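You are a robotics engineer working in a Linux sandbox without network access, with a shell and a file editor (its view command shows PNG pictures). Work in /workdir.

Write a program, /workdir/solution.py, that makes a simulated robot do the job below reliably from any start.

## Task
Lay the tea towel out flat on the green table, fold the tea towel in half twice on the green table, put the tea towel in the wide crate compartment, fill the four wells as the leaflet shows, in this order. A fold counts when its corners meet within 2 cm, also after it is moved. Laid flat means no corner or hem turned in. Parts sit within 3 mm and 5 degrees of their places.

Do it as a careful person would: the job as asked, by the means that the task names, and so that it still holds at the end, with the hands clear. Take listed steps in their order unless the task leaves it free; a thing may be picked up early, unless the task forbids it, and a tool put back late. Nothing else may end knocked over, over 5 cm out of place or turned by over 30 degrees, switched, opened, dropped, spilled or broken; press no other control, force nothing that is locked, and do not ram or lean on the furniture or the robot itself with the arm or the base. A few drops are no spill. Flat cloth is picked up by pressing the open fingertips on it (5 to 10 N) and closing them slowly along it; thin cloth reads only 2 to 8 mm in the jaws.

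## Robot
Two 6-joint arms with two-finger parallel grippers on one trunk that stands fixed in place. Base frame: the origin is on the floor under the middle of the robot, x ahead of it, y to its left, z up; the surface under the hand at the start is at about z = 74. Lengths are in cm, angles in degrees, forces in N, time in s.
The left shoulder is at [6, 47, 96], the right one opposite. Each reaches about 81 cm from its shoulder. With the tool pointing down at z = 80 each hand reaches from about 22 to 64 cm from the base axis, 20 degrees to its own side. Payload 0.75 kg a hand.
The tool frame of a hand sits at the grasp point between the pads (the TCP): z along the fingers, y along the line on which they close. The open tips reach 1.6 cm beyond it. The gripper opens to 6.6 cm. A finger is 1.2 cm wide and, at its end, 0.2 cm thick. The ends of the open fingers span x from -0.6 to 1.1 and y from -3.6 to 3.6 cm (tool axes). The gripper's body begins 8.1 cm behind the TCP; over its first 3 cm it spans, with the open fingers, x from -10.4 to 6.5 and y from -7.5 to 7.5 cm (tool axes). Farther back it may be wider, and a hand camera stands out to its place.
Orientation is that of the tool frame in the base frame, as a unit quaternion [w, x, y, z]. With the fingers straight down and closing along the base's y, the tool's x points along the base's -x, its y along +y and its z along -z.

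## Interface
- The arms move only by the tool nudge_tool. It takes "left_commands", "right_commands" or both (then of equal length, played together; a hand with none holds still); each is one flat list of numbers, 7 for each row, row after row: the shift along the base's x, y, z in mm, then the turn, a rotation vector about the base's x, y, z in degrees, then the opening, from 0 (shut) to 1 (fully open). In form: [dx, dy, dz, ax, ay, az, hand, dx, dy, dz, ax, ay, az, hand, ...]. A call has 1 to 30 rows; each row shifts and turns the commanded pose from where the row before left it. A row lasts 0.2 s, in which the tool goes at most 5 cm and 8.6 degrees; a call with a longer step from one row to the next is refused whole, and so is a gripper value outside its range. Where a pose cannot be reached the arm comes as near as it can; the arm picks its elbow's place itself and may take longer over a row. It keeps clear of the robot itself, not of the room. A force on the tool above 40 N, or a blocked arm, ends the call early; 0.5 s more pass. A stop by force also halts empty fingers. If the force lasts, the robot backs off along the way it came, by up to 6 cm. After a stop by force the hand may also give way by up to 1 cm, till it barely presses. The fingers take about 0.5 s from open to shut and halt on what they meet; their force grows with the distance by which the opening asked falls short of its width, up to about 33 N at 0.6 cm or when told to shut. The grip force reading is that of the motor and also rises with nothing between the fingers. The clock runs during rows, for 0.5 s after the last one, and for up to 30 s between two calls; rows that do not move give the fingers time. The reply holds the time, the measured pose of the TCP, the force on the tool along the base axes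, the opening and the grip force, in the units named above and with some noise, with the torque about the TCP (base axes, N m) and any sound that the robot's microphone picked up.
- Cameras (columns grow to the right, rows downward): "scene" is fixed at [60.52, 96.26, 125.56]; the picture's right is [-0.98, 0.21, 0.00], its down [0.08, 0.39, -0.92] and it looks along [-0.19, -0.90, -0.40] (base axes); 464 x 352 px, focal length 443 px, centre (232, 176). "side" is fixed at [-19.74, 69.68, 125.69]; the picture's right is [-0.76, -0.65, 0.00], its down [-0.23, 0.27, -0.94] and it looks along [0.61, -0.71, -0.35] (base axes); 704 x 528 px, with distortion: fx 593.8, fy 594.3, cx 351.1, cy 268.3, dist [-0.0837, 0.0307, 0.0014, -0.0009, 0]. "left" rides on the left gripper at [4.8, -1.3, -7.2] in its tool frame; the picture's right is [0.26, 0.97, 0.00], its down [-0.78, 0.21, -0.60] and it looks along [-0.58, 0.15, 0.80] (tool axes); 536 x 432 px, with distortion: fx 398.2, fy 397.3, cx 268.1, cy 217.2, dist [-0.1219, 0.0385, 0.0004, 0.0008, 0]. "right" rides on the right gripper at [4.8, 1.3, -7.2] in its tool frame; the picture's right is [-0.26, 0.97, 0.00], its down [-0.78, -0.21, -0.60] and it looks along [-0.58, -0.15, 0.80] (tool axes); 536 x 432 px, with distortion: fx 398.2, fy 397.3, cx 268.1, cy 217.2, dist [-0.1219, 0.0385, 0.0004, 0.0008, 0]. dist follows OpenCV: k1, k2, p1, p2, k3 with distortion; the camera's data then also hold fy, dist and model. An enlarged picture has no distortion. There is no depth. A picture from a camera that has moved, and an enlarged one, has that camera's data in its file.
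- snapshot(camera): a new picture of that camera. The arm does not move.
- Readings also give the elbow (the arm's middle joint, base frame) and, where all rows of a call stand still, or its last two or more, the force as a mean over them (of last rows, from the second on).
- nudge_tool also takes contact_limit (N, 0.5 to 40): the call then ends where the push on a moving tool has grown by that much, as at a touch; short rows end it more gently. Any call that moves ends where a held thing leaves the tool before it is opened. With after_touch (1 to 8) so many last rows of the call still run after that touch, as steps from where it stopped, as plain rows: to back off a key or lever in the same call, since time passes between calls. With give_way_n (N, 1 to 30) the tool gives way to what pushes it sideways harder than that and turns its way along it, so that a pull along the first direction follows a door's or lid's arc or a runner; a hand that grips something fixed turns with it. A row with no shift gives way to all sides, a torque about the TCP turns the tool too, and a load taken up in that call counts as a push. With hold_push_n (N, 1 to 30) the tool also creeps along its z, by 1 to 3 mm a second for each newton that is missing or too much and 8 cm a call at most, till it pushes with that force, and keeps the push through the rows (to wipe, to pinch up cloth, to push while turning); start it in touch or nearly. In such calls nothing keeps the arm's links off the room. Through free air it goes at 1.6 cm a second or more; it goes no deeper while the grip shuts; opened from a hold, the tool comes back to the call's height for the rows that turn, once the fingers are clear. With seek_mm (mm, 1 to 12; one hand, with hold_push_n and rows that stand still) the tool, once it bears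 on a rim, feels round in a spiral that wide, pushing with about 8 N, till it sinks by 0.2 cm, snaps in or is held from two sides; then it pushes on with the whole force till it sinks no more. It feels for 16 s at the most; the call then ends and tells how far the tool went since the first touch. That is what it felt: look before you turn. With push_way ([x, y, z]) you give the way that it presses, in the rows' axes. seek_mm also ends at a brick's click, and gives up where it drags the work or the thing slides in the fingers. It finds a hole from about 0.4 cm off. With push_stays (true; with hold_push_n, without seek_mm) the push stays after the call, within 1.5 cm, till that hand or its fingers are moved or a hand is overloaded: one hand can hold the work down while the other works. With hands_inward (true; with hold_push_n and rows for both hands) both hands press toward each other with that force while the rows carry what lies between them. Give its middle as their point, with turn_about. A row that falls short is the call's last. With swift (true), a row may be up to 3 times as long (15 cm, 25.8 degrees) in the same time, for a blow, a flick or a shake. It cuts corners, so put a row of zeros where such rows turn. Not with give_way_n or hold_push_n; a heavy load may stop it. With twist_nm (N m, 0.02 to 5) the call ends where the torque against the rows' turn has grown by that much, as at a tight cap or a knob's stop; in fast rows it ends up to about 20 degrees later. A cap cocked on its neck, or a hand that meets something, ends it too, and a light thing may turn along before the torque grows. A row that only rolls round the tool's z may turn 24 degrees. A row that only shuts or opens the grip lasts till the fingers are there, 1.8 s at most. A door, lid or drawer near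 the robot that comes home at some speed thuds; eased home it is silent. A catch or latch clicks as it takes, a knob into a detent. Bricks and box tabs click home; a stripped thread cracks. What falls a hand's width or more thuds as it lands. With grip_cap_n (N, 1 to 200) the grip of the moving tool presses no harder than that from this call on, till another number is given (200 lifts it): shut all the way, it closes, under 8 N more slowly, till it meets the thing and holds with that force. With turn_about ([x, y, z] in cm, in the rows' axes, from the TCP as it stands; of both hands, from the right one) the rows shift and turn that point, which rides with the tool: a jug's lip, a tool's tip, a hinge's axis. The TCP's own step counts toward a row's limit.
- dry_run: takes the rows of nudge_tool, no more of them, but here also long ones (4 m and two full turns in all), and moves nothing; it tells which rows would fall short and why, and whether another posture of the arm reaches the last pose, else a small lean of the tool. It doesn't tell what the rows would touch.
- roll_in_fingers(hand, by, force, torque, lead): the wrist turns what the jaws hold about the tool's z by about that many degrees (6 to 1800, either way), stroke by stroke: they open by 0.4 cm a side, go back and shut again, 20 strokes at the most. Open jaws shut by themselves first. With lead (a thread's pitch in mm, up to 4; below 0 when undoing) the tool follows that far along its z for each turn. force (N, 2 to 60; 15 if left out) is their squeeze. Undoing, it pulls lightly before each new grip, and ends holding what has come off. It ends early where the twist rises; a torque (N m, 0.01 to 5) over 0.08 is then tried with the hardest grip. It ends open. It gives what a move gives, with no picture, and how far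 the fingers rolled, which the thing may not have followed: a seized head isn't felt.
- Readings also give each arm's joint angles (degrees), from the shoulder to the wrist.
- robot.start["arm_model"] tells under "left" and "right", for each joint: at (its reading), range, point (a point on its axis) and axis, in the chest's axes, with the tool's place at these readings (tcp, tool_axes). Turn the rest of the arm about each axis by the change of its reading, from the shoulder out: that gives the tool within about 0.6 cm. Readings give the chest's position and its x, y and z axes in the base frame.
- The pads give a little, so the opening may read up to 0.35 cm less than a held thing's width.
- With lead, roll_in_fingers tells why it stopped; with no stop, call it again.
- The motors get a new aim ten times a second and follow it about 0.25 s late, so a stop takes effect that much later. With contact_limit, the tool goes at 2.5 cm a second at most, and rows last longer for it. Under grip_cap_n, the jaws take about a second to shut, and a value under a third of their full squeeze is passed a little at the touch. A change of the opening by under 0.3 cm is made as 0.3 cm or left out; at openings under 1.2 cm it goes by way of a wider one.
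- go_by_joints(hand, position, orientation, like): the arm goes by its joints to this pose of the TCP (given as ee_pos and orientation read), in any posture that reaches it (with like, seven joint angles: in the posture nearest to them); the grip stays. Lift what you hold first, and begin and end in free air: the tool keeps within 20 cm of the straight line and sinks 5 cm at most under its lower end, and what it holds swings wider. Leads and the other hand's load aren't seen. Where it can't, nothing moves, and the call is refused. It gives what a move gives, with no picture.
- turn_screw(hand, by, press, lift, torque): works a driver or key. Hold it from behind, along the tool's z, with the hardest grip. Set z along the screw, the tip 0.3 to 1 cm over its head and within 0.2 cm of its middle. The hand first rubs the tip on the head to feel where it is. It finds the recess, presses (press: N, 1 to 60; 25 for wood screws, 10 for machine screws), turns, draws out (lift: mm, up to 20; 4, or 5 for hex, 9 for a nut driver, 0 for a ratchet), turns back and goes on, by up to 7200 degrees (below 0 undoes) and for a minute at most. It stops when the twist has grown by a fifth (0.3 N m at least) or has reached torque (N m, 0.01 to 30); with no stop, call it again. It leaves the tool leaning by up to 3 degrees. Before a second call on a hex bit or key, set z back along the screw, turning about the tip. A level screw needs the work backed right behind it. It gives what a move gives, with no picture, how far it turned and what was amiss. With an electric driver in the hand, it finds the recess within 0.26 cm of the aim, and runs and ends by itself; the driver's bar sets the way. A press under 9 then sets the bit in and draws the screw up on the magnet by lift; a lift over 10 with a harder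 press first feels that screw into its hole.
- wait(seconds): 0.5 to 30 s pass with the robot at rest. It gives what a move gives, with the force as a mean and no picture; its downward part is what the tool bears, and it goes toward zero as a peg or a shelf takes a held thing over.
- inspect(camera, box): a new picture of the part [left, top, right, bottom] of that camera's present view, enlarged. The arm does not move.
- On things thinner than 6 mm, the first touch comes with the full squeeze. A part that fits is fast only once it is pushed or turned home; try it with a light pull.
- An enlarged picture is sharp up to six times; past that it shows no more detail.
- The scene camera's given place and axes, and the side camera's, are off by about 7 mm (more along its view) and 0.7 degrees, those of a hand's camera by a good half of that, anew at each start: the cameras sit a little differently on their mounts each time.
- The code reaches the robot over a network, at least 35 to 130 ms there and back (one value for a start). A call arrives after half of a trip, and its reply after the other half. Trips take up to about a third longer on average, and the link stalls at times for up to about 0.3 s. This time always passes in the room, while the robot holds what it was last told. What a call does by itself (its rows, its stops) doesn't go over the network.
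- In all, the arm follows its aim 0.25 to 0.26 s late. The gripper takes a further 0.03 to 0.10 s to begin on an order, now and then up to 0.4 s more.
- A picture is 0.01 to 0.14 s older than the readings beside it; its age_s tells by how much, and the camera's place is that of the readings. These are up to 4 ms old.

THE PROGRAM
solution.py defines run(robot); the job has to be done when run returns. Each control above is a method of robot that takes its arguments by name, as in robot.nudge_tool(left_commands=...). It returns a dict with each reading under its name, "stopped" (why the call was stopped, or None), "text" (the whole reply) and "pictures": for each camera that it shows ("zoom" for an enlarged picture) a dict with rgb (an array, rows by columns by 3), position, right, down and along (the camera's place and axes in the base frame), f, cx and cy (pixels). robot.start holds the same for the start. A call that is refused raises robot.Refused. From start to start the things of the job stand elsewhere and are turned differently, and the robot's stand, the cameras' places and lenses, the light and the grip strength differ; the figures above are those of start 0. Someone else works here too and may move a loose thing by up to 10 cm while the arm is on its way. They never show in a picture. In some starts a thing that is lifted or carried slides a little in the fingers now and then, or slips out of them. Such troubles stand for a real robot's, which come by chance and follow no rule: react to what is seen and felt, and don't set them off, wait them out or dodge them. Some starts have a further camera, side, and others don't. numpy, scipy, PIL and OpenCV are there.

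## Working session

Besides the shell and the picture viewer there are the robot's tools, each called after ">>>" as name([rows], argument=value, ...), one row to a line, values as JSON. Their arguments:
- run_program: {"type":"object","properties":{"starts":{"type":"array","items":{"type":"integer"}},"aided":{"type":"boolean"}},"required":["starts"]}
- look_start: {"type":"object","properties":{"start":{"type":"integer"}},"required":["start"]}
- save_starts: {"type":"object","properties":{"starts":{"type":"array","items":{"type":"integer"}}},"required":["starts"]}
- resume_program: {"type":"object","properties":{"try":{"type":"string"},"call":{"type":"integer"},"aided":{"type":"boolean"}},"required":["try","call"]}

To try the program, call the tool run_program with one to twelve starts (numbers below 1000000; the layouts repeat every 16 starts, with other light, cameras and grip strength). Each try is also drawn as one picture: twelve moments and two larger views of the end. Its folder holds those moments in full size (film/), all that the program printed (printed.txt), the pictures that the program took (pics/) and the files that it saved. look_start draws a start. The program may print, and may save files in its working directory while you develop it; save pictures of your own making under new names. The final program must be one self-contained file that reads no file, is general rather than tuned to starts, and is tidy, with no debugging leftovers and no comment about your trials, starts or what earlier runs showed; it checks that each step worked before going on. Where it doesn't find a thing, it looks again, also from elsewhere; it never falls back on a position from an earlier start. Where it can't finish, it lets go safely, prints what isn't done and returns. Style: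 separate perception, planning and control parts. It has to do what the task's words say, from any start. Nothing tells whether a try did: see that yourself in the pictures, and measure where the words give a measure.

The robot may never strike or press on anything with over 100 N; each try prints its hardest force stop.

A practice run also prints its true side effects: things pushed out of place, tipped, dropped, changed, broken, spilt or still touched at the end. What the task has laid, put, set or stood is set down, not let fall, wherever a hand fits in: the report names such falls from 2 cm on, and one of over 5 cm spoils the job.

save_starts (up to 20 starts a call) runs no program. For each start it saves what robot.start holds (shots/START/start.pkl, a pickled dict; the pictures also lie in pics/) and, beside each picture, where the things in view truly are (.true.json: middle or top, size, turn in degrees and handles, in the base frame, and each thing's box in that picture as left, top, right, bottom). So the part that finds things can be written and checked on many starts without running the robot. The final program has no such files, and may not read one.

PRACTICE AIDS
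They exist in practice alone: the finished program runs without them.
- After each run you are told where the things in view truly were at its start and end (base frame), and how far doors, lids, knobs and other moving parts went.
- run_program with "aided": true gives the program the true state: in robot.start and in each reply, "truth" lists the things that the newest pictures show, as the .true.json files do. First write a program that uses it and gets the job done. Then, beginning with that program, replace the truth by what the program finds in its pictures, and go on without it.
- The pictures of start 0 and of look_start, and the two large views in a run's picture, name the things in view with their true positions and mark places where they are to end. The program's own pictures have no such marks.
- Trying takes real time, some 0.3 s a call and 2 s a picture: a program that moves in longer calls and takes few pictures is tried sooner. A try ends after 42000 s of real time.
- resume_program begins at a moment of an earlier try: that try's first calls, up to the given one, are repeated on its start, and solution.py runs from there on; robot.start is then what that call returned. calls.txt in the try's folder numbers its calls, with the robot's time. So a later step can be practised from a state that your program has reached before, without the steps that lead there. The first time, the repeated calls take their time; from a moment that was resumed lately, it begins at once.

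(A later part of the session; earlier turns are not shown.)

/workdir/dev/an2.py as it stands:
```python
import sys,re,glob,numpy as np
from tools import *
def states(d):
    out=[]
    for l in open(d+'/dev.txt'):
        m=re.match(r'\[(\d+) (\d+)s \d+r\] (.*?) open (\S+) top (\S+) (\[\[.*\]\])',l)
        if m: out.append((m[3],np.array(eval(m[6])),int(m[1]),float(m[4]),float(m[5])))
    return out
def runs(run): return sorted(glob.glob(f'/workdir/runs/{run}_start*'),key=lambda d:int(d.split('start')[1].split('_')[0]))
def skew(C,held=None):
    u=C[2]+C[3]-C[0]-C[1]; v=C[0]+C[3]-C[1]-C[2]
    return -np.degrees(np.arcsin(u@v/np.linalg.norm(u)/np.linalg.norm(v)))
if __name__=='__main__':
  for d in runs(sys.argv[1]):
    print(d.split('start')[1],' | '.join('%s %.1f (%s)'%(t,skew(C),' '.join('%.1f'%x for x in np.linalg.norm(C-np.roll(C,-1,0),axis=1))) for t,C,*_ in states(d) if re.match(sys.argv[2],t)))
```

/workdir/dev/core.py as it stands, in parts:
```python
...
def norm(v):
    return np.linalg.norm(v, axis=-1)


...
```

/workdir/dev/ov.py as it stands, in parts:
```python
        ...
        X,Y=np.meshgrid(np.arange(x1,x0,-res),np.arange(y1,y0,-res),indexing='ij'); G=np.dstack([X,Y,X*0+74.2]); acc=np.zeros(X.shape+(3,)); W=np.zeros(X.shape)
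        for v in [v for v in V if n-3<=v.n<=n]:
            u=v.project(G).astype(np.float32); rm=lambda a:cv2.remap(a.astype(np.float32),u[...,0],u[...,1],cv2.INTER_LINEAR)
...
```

>>> run_program(starts=[3,5,19,21,35,37,51,53,67,69,83,85], aided=true)

```text
start 3: the program ran to its end; ended at 194 s after 118 calls; force stops 0; side effects: none; picture: runs/016_start3/film.png
truly, at the start (base frame, cm): tea towel middle [43.0, 4.9, 75.8], its own corners [[34.0, 12.2, 74.1], [42.1, 11.3, 74.1], [55.5, 14.3, 74.1], [46.7, -12.0, 74.1]], 29% lying open; green table top [55.0, -4.0, 74.0], turned 90.0 degrees; wide crate compartment top [42.0, -30.5, 74.5], turned -90.0 degrees; candle tin middle [43.8, 35.1, 76.8], turned 0.0 degrees; wax melt bar middle [58.6, 25.3, 77.7], turned -157.0 degrees; blue matchbox middle [29.1, 26.2, 76.8], turned 148.0 degrees; small oil bottle middle [48.1, 42.6, 77.8], turned -111.0 degrees; gift crate middle [42.0, -34.0, 75.8], turned -90.0 degrees
truly, at the end (base frame, cm): tea towel middle [40.2, 13.5, 74.4], its own corners [[34.0, -9.1, 74.1], [36.7, -8.6, 74.3], [36.5, 35.5, 75.3], [34.9, 35.6, 74.1]], 50% lying open; green table top [55.0, -4.0, 74.0], turned 90.0 degrees; wide crate compartment top [42.0, -30.5, 74.5], turned -90.0 degrees; candle tin middle [59.5, 49.6, 76.8], turned 21.0 degrees; wax melt bar middle [67.4, 33.7, 77.7], turned 167.0 degrees; blue matchbox middle [67.6, 41.8, 76.8], turned 175.0 degrees; small oil bottle middle [67.0, 49.6, 77.8], turned -102.0 degrees; gift crate middle [42.0, -34.0, 75.8], turned -90.0 degrees

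start 5: the program ran to its end; ended at 179 s after 109 calls; force stops 0; side effects: none; picture: runs/016_start5/film.png
truly, at the start (base frame, cm): tea towel middle [46.6, 11.8, 75.9], its own corners [[38.0, 18.8, 74.1], [46.6, 19.0, 74.1], [59.8, 20.1, 76.7], [50.5, -5.8, 74.1]], 28% lying open; green table top [54.9, -4.0, 74.0], turned 90.0 degrees; wide crate compartment top [42.0, -30.5, 74.5], turned -90.0 degrees; candle tin middle [59.0, 48.4, 76.8], turned -82.0 degrees; wax melt bar middle [28.0, 35.3, 77.7], turned -161.0 degrees; blue matchbox middle [40.6, 21.9, 76.8], turned -156.0 degrees; small oil bottle middle [34.4, 40.6, 77.8], turned -174.0 degrees
truly, at the end (base frame, cm): tea towel middle [39.6, 11.6, 74.5], its own corners [[34.8, -11.7, 74.1], [37.1, -8.5, 75.8], [35.4, 34.7, 75.2], [33.7, 31.6, 74.6]], 45% lying open; green table top [54.9, -4.0, 74.0], turned 90.0 degrees; wide crate compartment top [42.0, -30.5, 74.5], turned -90.0 degrees; candle tin middle [59.0, 48.4, 76.8], turned -82.0 degrees; wax melt bar middle [67.3, 42.3, 77.7], turned 174.0 degrees; blue matchbox middle [67.0, 34.3, 76.8], turned 168.0 degrees; small oil bottle middle [68.0, 50.6, 77.8], turned -157.0 degrees; gift crate middle [42.0, -34.0, 75.8], turned -90.0 degrees

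start 19: the program ran to its end; ended at 184 s after 108 calls; force stops 0; side effects: none; picture: runs/016_start19/film.png
truly, at the start (base frame, cm): tea towel middle [43.0, 4.9, 75.8], its own corners [[34.0, 12.1, 74.1], [42.1, 11.3, 74.1], [55.5, 14.3, 74.1], [46.7, -12.0, 74.1]], 29% lying open; green table top [54.9, -4.0, 74.0], turned 90.0 degrees; wide crate compartment top [42.0, -30.5, 74.5], turned -90.0 degrees; candle tin middle [43.8, 35.1, 76.8], turned 0.0 degrees; wax melt bar middle [58.6, 25.2, 77.7], turned -157.0 degrees; blue matchbox middle [29.1, 26.2, 76.8], turned 148.0 degrees; small oil bottle middle [48.1, 42.6, 77.8], turned -111.0 degrees; gift crate middle [42.0, -34.0, 75.8], turned -90.0 degrees
truly, at the end (base frame, cm): tea towel middle [42.9, 10.9, 74.3], its own corners [[37.0, -12.7, 74.4], [37.4, -8.1, 74.3], [38.4, 34.4, 74.1], [34.9, 32.3, 74.1]], 49% lying open; green table top [54.9, -4.0, 74.0], turned 90.0 degrees; wide crate compartment top [42.0, -30.5, 74.5], turned -90.0 degrees; candle tin middle [59.2, 49.8, 76.8], turned 21.0 degrees; wax melt bar middle [67.3, 34.0, 77.7], turned 168.0 degrees; blue matchbox middle [67.6, 41.8, 76.8], turned 175.0 degrees; small oil bottle middle [67.1, 49.6, 77.8], turned -102.0 degrees; gift crate middle [42.0, -34.0, 75.8], turned -90.0 degrees

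start 21: the program ran to its end; ended at 195 s after 119 calls; force stops 0; side effects: none; picture: runs/016_start21/film.png
truly, at the start (base frame, cm): tea towel middle [46.6, 11.8, 75.9], its own corners [[38.0, 18.8, 74.1], [46.6, 19.0, 74.1], [59.8, 20.1, 76.7], [50.5, -5.8, 74.1]], 28% lying open; green table top [54.9, -4.0, 74.0], turned 90.0 degrees; wide crate compartment top [42.0, -30.5, 74.5], turned -90.0 degrees; candle tin middle [59.0, 48.4, 76.8], turned -82.0 degrees; wax melt bar middle [28.0, 35.3, 77.7], turned -161.0 degrees; blue matchbox middle [40.6, 21.9, 76.8], turned -156.0 degrees; small oil bottle middle [34.4, 40.6, 77.8], turned -174.0 degrees; gift crate middle [42.0, -34.0, 75.8], turned -90.0 degrees
truly, at the end (base frame, cm): tea towel middle [38.6, 12.4, 74.3], its own corners [[34.5, -10.3, 74.1], [36.0, -9.1, 74.3], [34.7, 34.4, 75.6], [32.4, 34.8, 74.2]], 51% lying open; green table top [54.9, -4.0, 74.0], turned 90.0 degrees; wide crate compartment top [42.0, -30.5, 74.5], turned -90.0 degrees; candle tin middle [59.0, 48.4, 76.8], turned -82.0 degrees; wax melt bar middle [67.3, 42.4, 77.7], turned 177.0 degrees; blue matchbox middle [67.0, 34.4, 76.8], turned 169.0 degrees; small oil bottle middle [68.3, 50.4, 77.8], turned -161.0 degrees; gift crate middle [42.0, -34.0, 75.8], turned -90.0 degrees

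start 35: the program ran to its end; ended at 197 s after 127 calls; force stops 0; side effects: none; picture: runs/016_start35/film.png
truly, at the start (base frame, cm): tea towel middle [43.0, 4.9, 75.8], its own corners [[34.0, 12.1, 74.1], [42.1, 11.3, 74.1], [55.5, 14.3, 74.1], [46.7, -12.0, 74.1]], 29% lying open; green table top [54.9, -4.0, 74.0], turned 90.0 degrees; wide crate compartment top [42.0, -30.5, 74.5], turned -90.0 degrees; candle tin middle [43.8, 35.1, 76.8], turned 0.0 degrees; wax melt bar middle [58.6, 25.2, 77.7], turned -157.0 degrees; blue matchbox middle [29.1, 26.2, 76.8], turned 148.0 degrees; small oil bottle middle [48.1, 42.6, 77.8], turned -111.0 degrees; gift crate middle [42.0, -34.0, 75.8], turned -90.0 degrees
truly, at the end (base frame, cm): tea towel middle [50.3, 16.5, 74.5], its own corners [[40.4, -3.9, 74.1], [44.9, -6.6, 74.3], [57.0, 35.9, 74.5], [48.5, 40.6, 74.2]], 41% lying open; green table top [54.9, -4.0, 74.0], turned 90.0 degrees; wide crate compartment top [42.0, -30.5, 74.5], turned -90.0 degrees; candle tin middle [59.3, 49.7, 76.8], turned 21.0 degrees; wax melt bar middle [67.2, 33.9, 77.7], turned 168.0 degrees; blue matchbox middle [67.5, 41.8, 76.8], turned 175.0 degrees; small oil bottle middle [67.2, 49.5, 77.8], turned -101.0 degrees; gift crate middle [42.0, -34.0, 75.8], turned -90.0 degrees

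start 37: the program ran to its end; ended at 195 s after 123 calls; force stops 0; side effects: none; picture: runs/016_start37/film.png
truly, at the start (base frame, cm): tea towel middle [46.5, 11.8, 75.9], its own corners [[38.0, 18.8, 74.1], [46.6, 19.0, 74.1], [59.7, 20.2, 76.7], [50.5, -5.7, 74.1]], 28% lying open; green table top [55.0, -4.0, 74.0], turned 90.0 degrees; wide crate compartment top [42.0, -30.5, 74.5], turned -90.0 degrees; candle tin middle [59.0, 48.4, 76.8], turned -82.0 degrees; wax melt bar middle [28.0, 35.3, 77.7], turned -161.0 degrees; blue matchbox middle [40.5, 21.9, 76.8], turned -156.0 degrees; small oil bottle middle [34.4, 40.6, 77.8], turned -174.0 degrees
truly, at the end (base frame, cm): tea towel middle [38.9, 13.7, 74.3], its own corners [[34.0, -8.5, 74.1], [34.7, -7.8, 74.7], [32.5, 33.8, 76.2], [31.5, 36.0, 74.1]], 48% lying open; green table top [55.0, -4.0, 74.0], turned 90.0 degrees; wide crate compartment top [42.0, -30.5, 74.5], turned -90.0 degrees; candle tin middle [59.0, 48.4, 76.8], turned -82.0 degrees; wax melt bar middle [26.7, 35.2, 77.7], turned -161.0 degrees; blue matchbox middle [66.9, 34.4, 76.8], turned 169.0 degrees; small oil bottle middle [33.1, 40.7, 77.8], turned -170.0 degrees; gift crate middle [42.0, -34.0, 75.8], turned -90.0 degrees

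start 51: the program ran to its end; ended at 95 s after 49 calls; force stops 0; side effects: gs towel is still touched; picture: runs/016_start51/film.png
truly, at the start (base frame, cm): tea towel middle [43.0, 4.9, 75.8], its own corners [[34.0, 12.1, 74.1], [42.1, 11.3, 74.1], [55.5, 14.3, 74.1], [46.7, -12.0, 74.1]], 29% lying open; green table top [54.9, -4.0, 74.0], turned 90.0 degrees; wide crate compartment top [42.0, -30.5, 74.5], turned -90.0 degrees; candle tin middle [43.8, 35.1, 76.8], turned 0.0 degrees; wax melt bar middle [58.6, 25.2, 77.7], turned -157.0 degrees; blue matchbox middle [29.1, 26.2, 76.8], turned 148.0 degrees; small oil bottle middle [48.1, 42.6, 77.8], turned -111.0 degrees; gift crate middle [42.0, -34.0, 75.8], turned -90.0 degrees
truly, at the end (base frame, cm): tea towel middle [32.2, 6.3, 77.5], its own corners [[52.8, -4.8, 74.1], [22.1, -7.3, 74.1], [32.4, 17.8, 97.1], [35.5, 4.2, 76.0]], 36% lying open; green table top [54.9, -4.0, 74.0], turned 90.0 degrees; wide crate compartment top [42.0, -30.5, 74.5], turned -90.0 degrees; candle tin middle [59.2, 49.5, 76.8], turned 21.0 degrees; wax melt bar middle [59.7, 25.2, 77.7], turned -161.0 degrees; blue matchbox middle [66.9, 41.4, 76.8], turned 175.0 degrees; small oil bottle middle [67.1, 49.3, 77.8], turned -102.0 degrees; gift crate middle [42.0, -34.0, 75.8], turned -90.0 degrees
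^^^^^^^^^^^^^^^^^^^^^^^^^^^
  File "solution.py", line 820, in hem_pinch
    if not opts: raise Failure('no hem pinch %s %s'%(h,spot))
                 ^^^^^^^^^^^^^^^^^^^^^^^^^^^^^^^^^^^^^^^^^^^^
<run_path>.Failure: no hem pinch right [25.05 -5.35]

start 53: the program ran to its end; ended at 207 s after 136 calls; force stops 0; side effects: none; picture: runs/016_start53/film.png
truly, at the start (base frame, cm): tea towel middle [46.6, 11.8, 75.9], its own corners [[38.0, 18.8, 74.1], [46.6, 19.0, 74.1], [59.8, 20.1, 76.7], [50.5, -5.8, 74.1]], 28% lying open; green table top [54.9, -4.0, 74.0], turned 90.0 degrees; wide crate compartment top [42.0, -30.5, 74.5], turned -90.0 degrees; candle tin middle [59.0, 48.4, 76.8], turned -82.0 degrees; wax melt bar middle [28.0, 35.3, 77.7], turned -161.0 degrees; blue matchbox middle [40.6, 21.9, 76.8], turned -156.0 degrees; small oil bottle middle [34.4, 40.6, 77.8], turned -174.0 degrees
truly, at the end (base frame, cm): tea towel middle [38.6, 13.1, 74.3], its own corners [[30.3, -9.1, 74.3], [35.0, -9.3, 74.2], [32.7, 35.0, 74.5], [30.3, 35.6, 74.1]], 52% lying open; green table top [54.9, -4.0, 74.0], turned 90.0 degrees; wide crate compartment top [42.0, -30.5, 74.5], turned -90.0 degrees; candle tin middle [59.0, 48.4, 76.8], turned -82.0 degrees; wax melt bar middle [67.5, 42.2, 77.7], turned 174.0 degrees; blue matchbox middle [67.0, 34.4, 76.8], turned 169.0 degrees; small oil bottle middle [68.1, 50.3, 77.8], turned -155.0 degrees; gift crate middle [42.0, -34.0, 75.8], turned -90.0 degrees

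start 67: the program ran to its end; ended at 194 s after 118 calls; force stops 0; side effects: none; picture: runs/016_start67/film.png
truly, at the start (base frame, cm): tea towel middle [43.0, 4.9, 75.8], its own corners [[34.0, 12.1, 74.1], [42.1, 11.3, 74.1], [55.5, 14.3, 74.1], [46.7, -12.0, 74.1]], 29% lying open; green table top [54.9, -4.0, 74.0], turned 90.0 degrees; wide crate compartment top [42.0, -30.5, 74.5], turned -90.0 degrees; candle tin middle [43.8, 35.1, 76.8], turned 0.0 degrees; wax melt bar middle [58.6, 25.2, 77.7], turned -157.0 degrees; blue matchbox middle [29.1, 26.2, 76.8], turned 148.0 degrees; small oil bottle middle [48.1, 42.6, 77.8], turned -111.0 degrees
truly, at the end (base frame, cm): tea towel middle [42.2, 12.9, 74.4], its own corners [[36.6, -9.7, 74.1], [36.8, -8.8, 74.6], [36.6, 34.3, 75.9], [35.7, 34.2, 74.1]], 51% lying open; green table top [54.9, -4.0, 74.0], turned 90.0 degrees; wide crate compartment top [42.0, -30.5, 74.5], turned -90.0 degrees; candle tin middle [59.1, 49.6, 76.8], turned 21.0 degrees; wax melt bar middle [67.3, 34.0, 77.7], turned 168.0 degrees; blue matchbox middle [67.4, 41.6, 76.8], turned 175.0 degrees; small oil bottle middle [67.0, 49.8, 77.8], turned -102.0 degrees; gift crate middle [42.0, -34.0, 75.8], turned -90.0 degrees

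start 69: the program ran to its end; ended at 174 s after 112 calls; force stops 0; side effects: none; picture: runs/016_start69/film.png
truly, at the start (base frame, cm): tea towel middle [46.6, 11.8, 75.9], its own corners [[38.0, 18.8, 74.1], [46.6, 19.0, 74.1], [59.8, 20.1, 76.7], [50.5, -5.8, 74.1]], 28% lying open; green table top [54.9, -4.0, 74.0], turned 90.0 degrees; wide crate compartment top [42.0, -30.5, 74.5], turned -90.0 degrees; candle tin middle [59.0, 48.4, 76.8], turned -82.0 degrees; wax melt bar middle [28.0, 35.3, 77.7], turned -161.0 degrees; blue matchbox middle [40.6, 21.9, 76.8], turned -156.0 degrees; small oil bottle middle [34.4, 40.6, 77.8], turned -174.0 degrees; gift crate middle [42.0, -34.0, 75.8], turned -90.0 degrees
truly, at the end (base frame, cm): tea towel middle [40.4, 11.5, 74.3], its own corners [[36.0, -11.2, 74.1], [37.9, -10.0, 74.4], [33.1, 33.2, 74.3], [31.4, 33.6, 74.1]], 50% lying open; green table top [54.9, -4.0, 74.0], turned 90.0 degrees; wide crate compartment top [42.0, -30.5, 74.5], turned -90.0 degrees; candle tin middle [59.0, 48.4, 76.8], turned -82.0 degrees; wax melt bar middle [67.3, 42.3, 77.7], turned 176.0 degrees; blue matchbox middle [67.0, 34.2, 76.8], turned 169.0 degrees; small oil bottle middle [68.0, 50.4, 77.8], turned -156.0 degrees; gift crate middle [42.0, -34.0, 75.8], turned -90.0 degrees

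start 83: the program ran to its end; ended at 147 s after 91 calls; force stops 0; side effects: none; picture: runs/016_start83/film.png
truly, at the start (base frame, cm): tea towel middle [43.0, 4.9, 75.8], its own corners [[34.0, 12.2, 74.1], [42.1, 11.3, 74.1], [55.5, 14.3, 74.1], [46.7, -12.0, 74.1]], 29% lying open; green table top [55.0, -4.0, 74.0], turned 90.0 degrees; wide crate compartment top [42.0, -30.5, 74.5], turned -90.0 degrees; candle tin middle [43.8, 35.1, 76.8], turned 0.0 degrees; wax melt bar middle [58.6, 25.3, 77.7], turned -157.0 degrees; blue matchbox middle [29.1, 26.2, 76.8], turned 148.0 degrees; small oil bottle middle [48.1, 42.6, 77.8], turned -111.0 degrees; gift crate middle [42.0, -34.0, 75.8], turned -90.0 degrees
truly, at the end (base frame, cm): tea towel middle [40.7, 13.8, 74.3], its own corners [[35.6, -8.9, 74.3], [34.0, -7.7, 74.1], [33.1, 36.8, 74.1], [34.6, 35.3, 74.6]], 54% lying open; green table top [55.0, -4.0, 74.0], turned 90.0 degrees; wide crate compartment top [42.0, -30.5, 74.5], turned -90.0 degrees; candle tin middle [59.0, 49.4, 76.8], turned 21.0 degrees; wax melt bar middle [67.4, 33.9, 77.7], turned 167.0 degrees; blue matchbox middle [67.3, 41.7, 76.8], turned 175.0 degrees; small oil bottle middle [66.9, 49.6, 77.8], turned -102.0 degrees; gift crate middle [42.0, -34.0, 75.8], turned -90.0 degrees

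start 85: the program ran to its end; ended at 184 s after 122 calls; force stops 0; side effects: none; picture: runs/016_start85/film.png
truly, at the start (base frame, cm): tea towel middle [46.6, 11.8, 75.9], its own corners [[38.0, 18.8, 74.1], [46.6, 19.0, 74.1], [59.8, 20.1, 76.7], [50.5, -5.8, 74.1]], 28% lying open; green table top [54.9, -4.0, 74.0], turned 90.0 degrees; wide crate compartment top [42.0, -30.5, 74.5], turned -90.0 degrees; candle tin middle [59.0, 48.4, 76.8], turned -82.0 degrees; wax melt bar middle [28.0, 35.3, 77.7], turned -161.0 degrees; blue matchbox middle [40.6, 21.9, 76.8], turned -156.0 degrees; small oil bottle middle [34.4, 40.6, 77.8], turned -174.0 degrees; gift crate middle [42.0, -34.0, 75.8], turned -90.0 degrees
truly, at the end (base frame, cm): tea towel middle [39.3, 12.2, 74.4], its own corners [[35.9, -9.3, 74.2], [35.1, -10.6, 74.8], [32.1, 33.9, 74.6], [31.8, 35.1, 74.3]], 49% lying open; green table top [54.9, -4.0, 74.0], turned 90.0 degrees; wide crate compartment top [42.0, -30.5, 74.5], turned -90.0 degrees; candle tin middle [59.0, 48.4, 76.8], turned -82.0 degrees; wax melt bar middle [67.2, 42.6, 77.7], turned 175.0 degrees; blue matchbox middle [67.0, 34.4, 76.8], turned 168.0 degrees; small oil bottle middle [35.5, 39.9, 77.8], turned -168.0 degrees; gift crate middle [42.0, -34.0, 75.8], turned -90.0 degrees
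```

```bash
cd /workdir/dev; python3 - <<'E'
from an2 import *
for d in runs('016'):
    St=states(d); S={t:C for t,C,n,*_ in St}
    v=[l for l in open(d+'/dev.txt') if 'variant' in l][0].split('variant')[1][:38].replace("'",'')
    print(d[-8:], v.strip(), ' | '.join('%.2f %s'%(o,np.linalg.norm(C-np.roll(C,-1,0),axis=1).round(1)) for t,C,n,o,*_ in St if t=='lay'))
    if 'FOLD1' not in S: continue
    F=S['flipped']; b=[2,1] if F[1,2]<F[0,2] else [3,0]; t=[3,0] if b==[2,1] else [2,1]
    print('     hung',S['hung'][b].ravel(), 'flip',F[b,:2].ravel(),'mv',(S['over']-F)[b,0],(S['FOLD1']-S['over'])[b,0],'gap',(S['FOLD1'][t]-S['FOLD1'][b]).ravel(),'top',t)
E
grep -h TRY ../runs/016*/dev.txt | grep -o '([0-9.]*,' | tr -d '(,' | tr '\n' ' '
sed -i 's/n-3<=v.n<=n/n-int(os.environ.get("B",3))<=v.n<=n/' ov.py; B=7 python3 ov.py 016 'lay$' '' 24,66,-16,40 .16 6
```

```text
6_start3 {s: 1.7, apex: 0.85, speed: 9, 0.92 [26.9 44.3 29.1 44.6] | 0.82 [21.3 45.1 24.9 43.6]
     hung [30.3 35.3 77.2 31.4 -9.3 77.4] flip [35.2 35.7 34.5 -9.1] mv [0. 0.] [-0.3 -0.5] gap [ 1.6 -0.1  1.2  2.7  0.5  0.2] top [2, 1]
6_start5 {s: 1.7, apex: 1.0, speed: 9, 0.97 [30.  42.2 31.4 45.5] | 0.87 [23.9 43.2 26.9 43.5]
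     hung [ 32.2  31.3  78.2  31.  -12.3  79.1] flip [ 34.4  32.1  35.7 -11.9] mv [0. 0.] [-0.7 -0.9] gap [1.7 3.1 0.6 2.3 3.2 1.7] top [2, 1]
_start19 {s: 2.4, apex: 0.85, speed: 9, 0.98 [27.7 41.9 30.7 45.8] | 0.89 [22.1 42.4 29.7 44. ]
     hung [ 32.5  32.2  78.6  29.9 -12.1  79.9] flip [ 36.4  32.2  37.5 -12.9] mv [-0.1 -0.1] [-1.4 -0.4] gap [ 3.5  2.1  0.   0.4  4.6 -0.1] top [2, 1]
_start21 {s: 2.4, apex: 1.0, speed: 9, 0.98 [30.8 43.3 31.2 45.6] | 0.97 [30.4 45.2 30.8 43.9]
     hung [ 33.7  34.1  76.9  31.4 -10.5  76.5] flip [ 32.4  34.8  34.8 -10.2] mv [0. 0.] [ 0.  -0.3] gap [ 2.3 -0.4  1.4  1.5  1.2  0.2] top [2, 1]
_start35 {s: 3.1, apex: 0.85, speed: 9, 0.89 [23.6 42.1 25.8 45.5] | 0.88 [26.5 45.3 24.8 44.9]
     hung [30.2 39.3 86.3 32.4 -5.7 80.5] flip [47.5 36.6 42.2 -5.7] mv [ 2.4 -2.1] [-1.4  0.3] gap [ 8.5 -4.7  0.3  4.5 -2.7  0.2] top [2, 1]
_start37 {s: 3.1, apex: 1.0, speed: 9, 0.96 [31.3 43.1 30.  45.3] | 0.88 [26.  44.6 25.7 42.6]
     hung [30.5 34.7 76.7 31.  -8.9 76.7] flip [32.6 36.  34.4 -8.7] mv [0. 0.] [-1.1 -0.4] gap [ 1.  -2.2  2.1  0.7  0.7  0.6] top [2, 1]
_start51 {s: 1.7, apex: 1.0, speed: 16, 
_start53 {s: 1.7, apex: 0.85, speed: 16, 0.97 [31.2 43.3 31.1 45.3] | 0.85 [22.4 44.9 23.8 43.7]
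     hung [31.4 34.8 77.5 31.3 -9.6 76.6] flip [30.4 35.6 32.7 -8.6] mv [0. 0.] [-0.1 -2.4] gap [ 2.4 -0.6  0.4  4.7 -0.2 -0.1] top [2, 1]
_start67 {s: 2.4, apex: 1.0, speed: 16, 0.86 [24.9 44.5 22.3 45.2] | 0.85 [23.3 44.8 24.4 44.6]
     hung [ 31.3  34.8  77.2  32.4 -10.4  79.3] flip [35.7 34.3 36.6 -9.7] mv [ 0.  -0.1] [0.  0.1] gap [0.9 0.1 1.8 0.2 0.9 0.5] top [2, 1]
_start69 {s: 2.4, apex: 0.85, speed: 16, 0.95 [31.1 44.5 27.3 44.9] | 0.86 [22.4 44.  26.3 44. ]
     hung [ 30.8  33.5  77.2  30.4 -11.3  78.7] flip [ 31.8  33.8  37.7 -10.8] mv [0. 0.] [-0.4 -1.7] gap [ 1.7 -0.4  0.2  1.9  1.2  0.3] top [2, 1]
_start83 {s: 3.1, apex: 1.0, speed: 16, 0.98 [30.6 44.  30.2 45.4]
     hung [32.2 35.9 77.2 31.7 -8.4 77.1] flip [33.1 36.8 34.2 -7.8] mv [0. 0.] [ 0.  -0.2] gap [ 1.5 -1.5  0.5  1.6 -1.2  0.2] top [3, 0]
_start85 {s: 3.1, apex: 0.85, speed: 16, 0.95 [31.3 42.2 30.9 45.6] | 0.99 [28.1 43.5 31.3 45. ]
     hung [ 30.6  34.3  76.5  30.6 -10.5  77.6] flip [31.5 35.  36.  -9.4] mv [0. 0.] [ 0.3 -0.1] gap [ 0.3 -1.2  0.3 -0.8 -1.3  0.6] top [2, 1]
0.15 0.21 0.21 0.21 0.23 0.21 0.23 0.19 0.22 0.19 0.0 0.1 0.19 0.0 0.2 0.15 0.0 0.0 0.22 0.24 0.22 0.26 0.24 0.24 0.24 0.2 0.28 0.2 0.24 0.2 0.0 0.32 0.0 0.2 0.14 0.21 0.18 0.0 0.0 0.86 0.21 0.0 0.18 0.22 0.15 0.22 0.0 0.24 0.22 0.15 0.26 0.31 0.0 0.24 0.16 0.14 0.22 0.0 0.22 0.86 0.11 0.0 0.22 0.0 0.0 0.25 0.0 0.22 0.19 0.24 0.22 0.22 0.19 0.24 0.14 0.25 0.22 0.0 0.18 0.22 0.18 0.18 0.2 0.23 0.23 0.23 0.23 0.14 0.22 0.22 0.11 0.0 0.24 0.0 0.22 0.22 
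```

View /workdir/view/a.png

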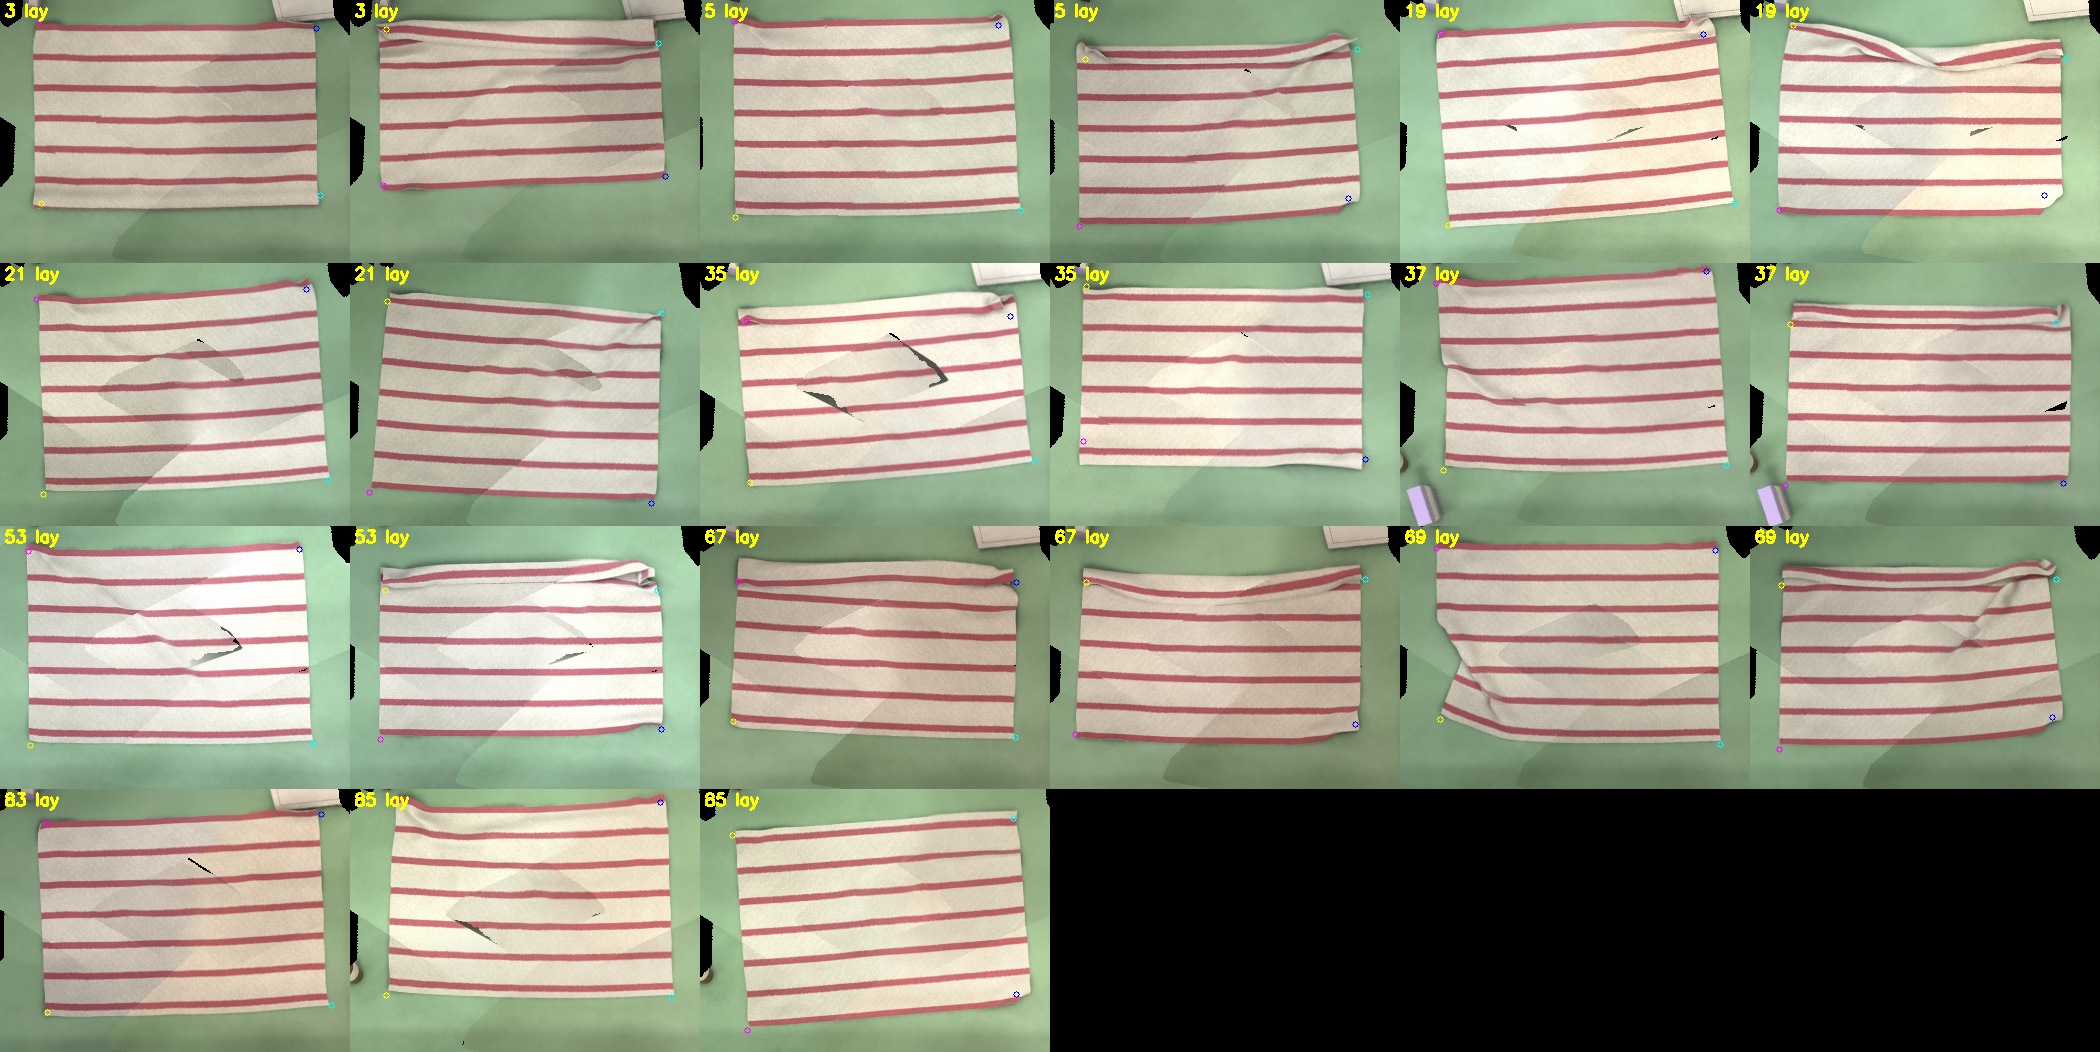

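```bash
cd /workdir/dev; python3 ov.py 016 'FOLD1' '' 26,54,-16,40 .08 3
```

```text
(no output)
```

View /workdir/view/a.png

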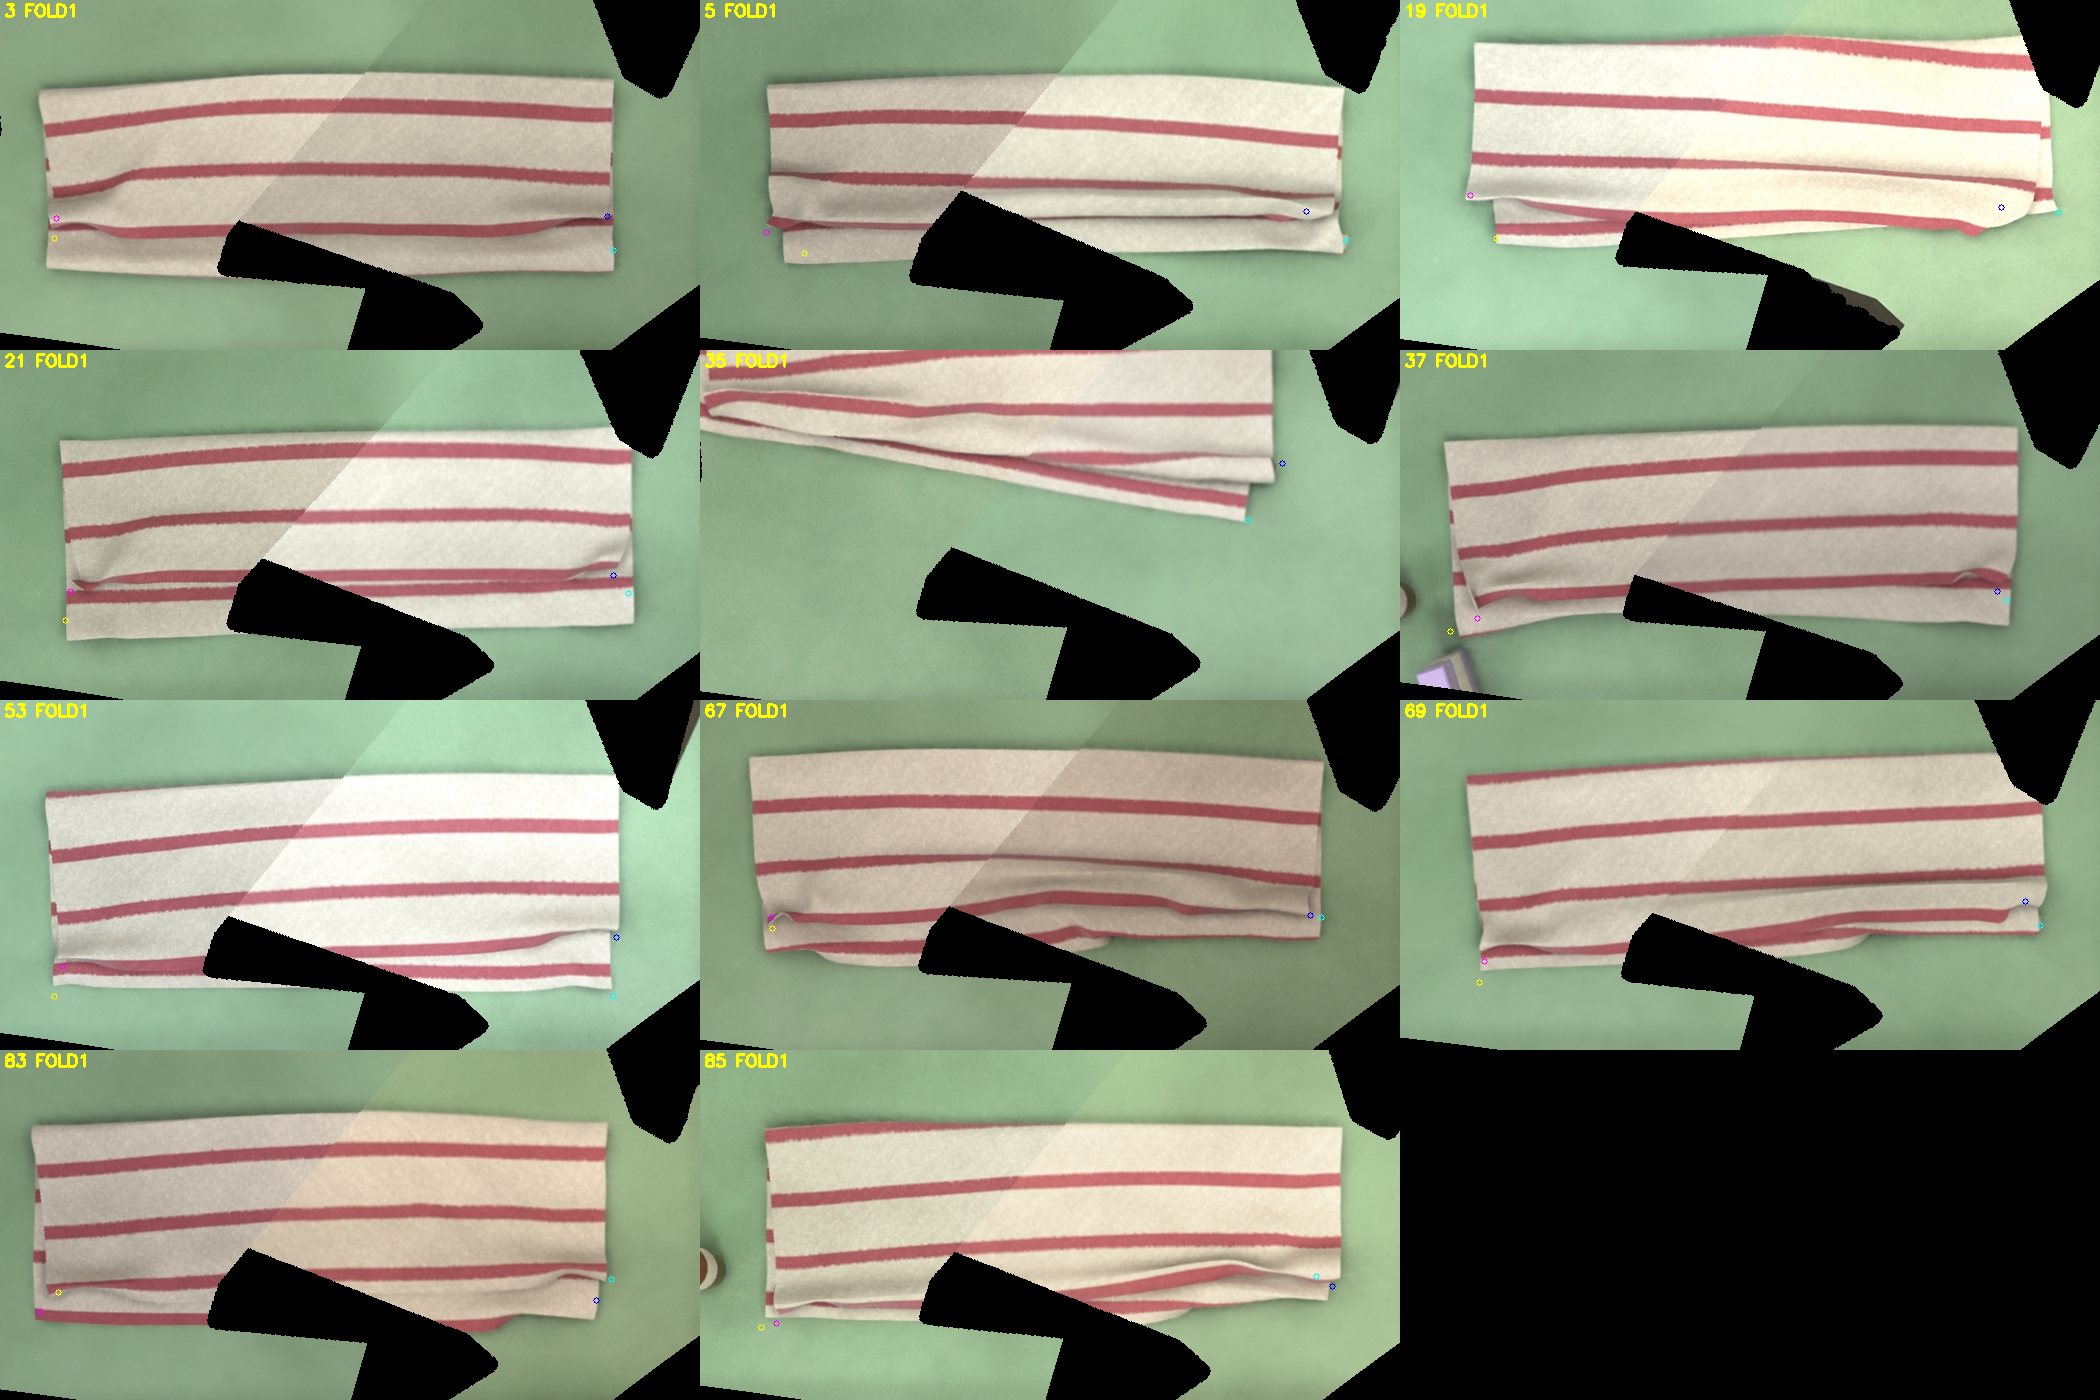

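```bash
cd /workdir/dev; for r in 014 015 016; do for d in ../runs/${r}_*; do echo -n "$(basename $d) "; grep TRY $d/dev.txt | python3 -c "
import sys,re
print(' '.join((' | ' if 'TRY 0' in l else '')+','.join('%s%s/%s'%(h[0],o,p) for h,o,w,p in re.findall(r\"'(\w+)': \(([\d.]+), ([\d.]+), (-?\d+)\",l)) for l in sys.stdin))"; done; done
```

```text
014_start19  | l0.19/3,r0.19/0  | r0.21/18  | l0.19/0,r0.21/0  | l0.23/0,r0.19/0
014_start21  | l0.14/3,r0.19/15  | r0.19/15  | l0.15/0,r0.19/0
014_start3  | l0.0/3,r0.18/0 l0.22/3  | r0.18/9  | l0.18/0,r0.2/0  | l0.18/0,r0.26/0  | r0.48/0
014_start35  | l0.16/3,r0.16/0  | r0.2/15  | l0.24/0,r0.2/0  | l0.24/0,r0.2/0  | r0.36/9  | r0.28/0
014_start37  | l0.15/3,r0.2/15  | r0.15/12  | l0.13/0,r0.16/36  | l0.12/0,r0.2/0  | r0.29/0  | r0.23/0
014_start5  | l0.15/3,r0.18/15  | r0.15/18  | l0.13/0,r0.22/0
014_start51  | l0.0/3,r0.18/0 l0.18/3  | r0.21/18  | l0.0/0,r0.21/0 l0.0/0 l0.19/0  | l0.22/0,r0.18/0
014_start53  | l0.18/3,r0.18/15  | r0.0/18 r0.22/18  | l0.14/0,r0.22/0  | r0.32/0
014_start67  | l0.19/3,r0.19/0  | r0.19/12  | l0.26/0,r0.19/0  | l0.22/0,r0.19/0  | r0.41/0
014_start69  | l0.14/3,r0.18/15  | r0.0/15 r0.22/15  | l0.0/0,r0.22/0 l0.18/0  | r0.25/0  | r0.43/0
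014_start83  | l0.2/3,r0.2/0  | r0.27/9  | l0.2/0,r0.35/0  | l0.16/0,r0.23/0
014_start85  | l0.08/3,r0.22/15  | r0.0/12 r0.19/12  | l0.19/0,r0.19/0
015_start19  | l0.15/3,r0.21/3  | r0.21/0  | l0.21/0,r0.21/0
015_start21  | l0.14/3,r0.22/21  | r0.19/0  | l0.0/0,r0.2/0 l0.2/0  | r0.36/0
015_start3  | l0.16/3,r0.2/3  | r0.22/0  | l0.22/0,r0.28/0  | l0.2/0,r0.2/0  | r0.22/0
015_start35  | l0.0/3,r0.24/3 l0.16/6  | r0.16/0  | l0.24/0,r0.24/0  | l0.2/0,r0.16/0  | r0.4/0
015_start37  | l0.18/3,r0.24/21  | r0.18/0  | l0.22/0,r0.21/0  | l0.24/0,r0.19/0  | r0.28/0
015_start5  | l0.15/3,r0.22/21  | r0.2/0  | l0.18/0,r1.03/0  | l0.2/0,r0.26/0  | r0.44/0
015_start51  | l0.0/3,r0.19/3 l0.19/6  | r0.22/0  | l0.22/0,r0.22/0  | r0.38/12
015_start53  | l0.18/3,r0.25/21  | r0.22/0
015_start67  | l0.0/3,r0.24/3 l0.19/3
015_start69  | l0.18/3,r0.22/21  | r0.18/0  | l0.0/0,r0.18/0 l0.18/0  | l0.22/0,r0.14/0
015_start83  | l0.23/3,r0.23/3  | r0.23/0  | l0.23/0,r0.23/0  | l0.23/0,r0.2/0
015_start85  | l0.19/3,r0.24/21  | r0.22/0
016_start19  | l0.15/3,r0.21/0  | r0.21/0  | l0.21/0,r0.23/0  | l0.21/0,r0.23/0
016_start21  | l0.19/3,r0.22/12  | r0.19/0  | l0.0/0,r0.1/0 l0.19/0  | l0.0/0,r0.2/0 l0.15/0
016_start3  | l0.0/3,r0.0/0 l0.22/6,r0.24/0  | r0.22/0  | l0.26/0,r0.24/0  | l0.24/0,r0.24/0
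016_start35  | l0.2/3,r0.28/0  | r0.2/6  | l0.24/0,r0.2/0  | l0.0/0,r0.32/0 l0.0/0 l0.2/0
016_start37  | l0.14/3,r0.21/15  | r0.18/0  | l0.0/0,r0.0/0 l0.86/0,r0.21/0  | l0.0/0,r0.18/0 l0.22/0
016_start5  | l0.15/3,r0.22/9  | r0.0/0 r0.24/0  | l0.22/0,r0.15/0  | l0.26/0,r0.31/0
016_start51  | l0.0/3,r0.24/0 l0.16/6
016_start53  | l0.14/3,r0.22/9  | r0.0/0 r0.22/0  | l0.86/0,r0.11/0  | l0.0/0,r0.22/0 l0.0/0 l0.0/0 l0.25/0
016_start67  | l0.0/3,r0.22/0 l0.19/3  | r0.24/0  | l0.22/0,r0.22/0  | l0.19/0,r0.24/0
016_start69  | l0.14/3,r0.25/12  | r0.22/0  | l0.0/0,r0.18/0 l0.22/0  | l0.18/0,r0.18/0
016_start83  | l0.2/3,r0.23/0  | r0.23/0  | l0.23/0,r0.23/0
016_start85  | l0.14/3,r0.22/15  | r0.22/0  | l0.11/0,r0.0/0 r0.24/0  | l0.0/0,r0.22/0 l0.22/0
```

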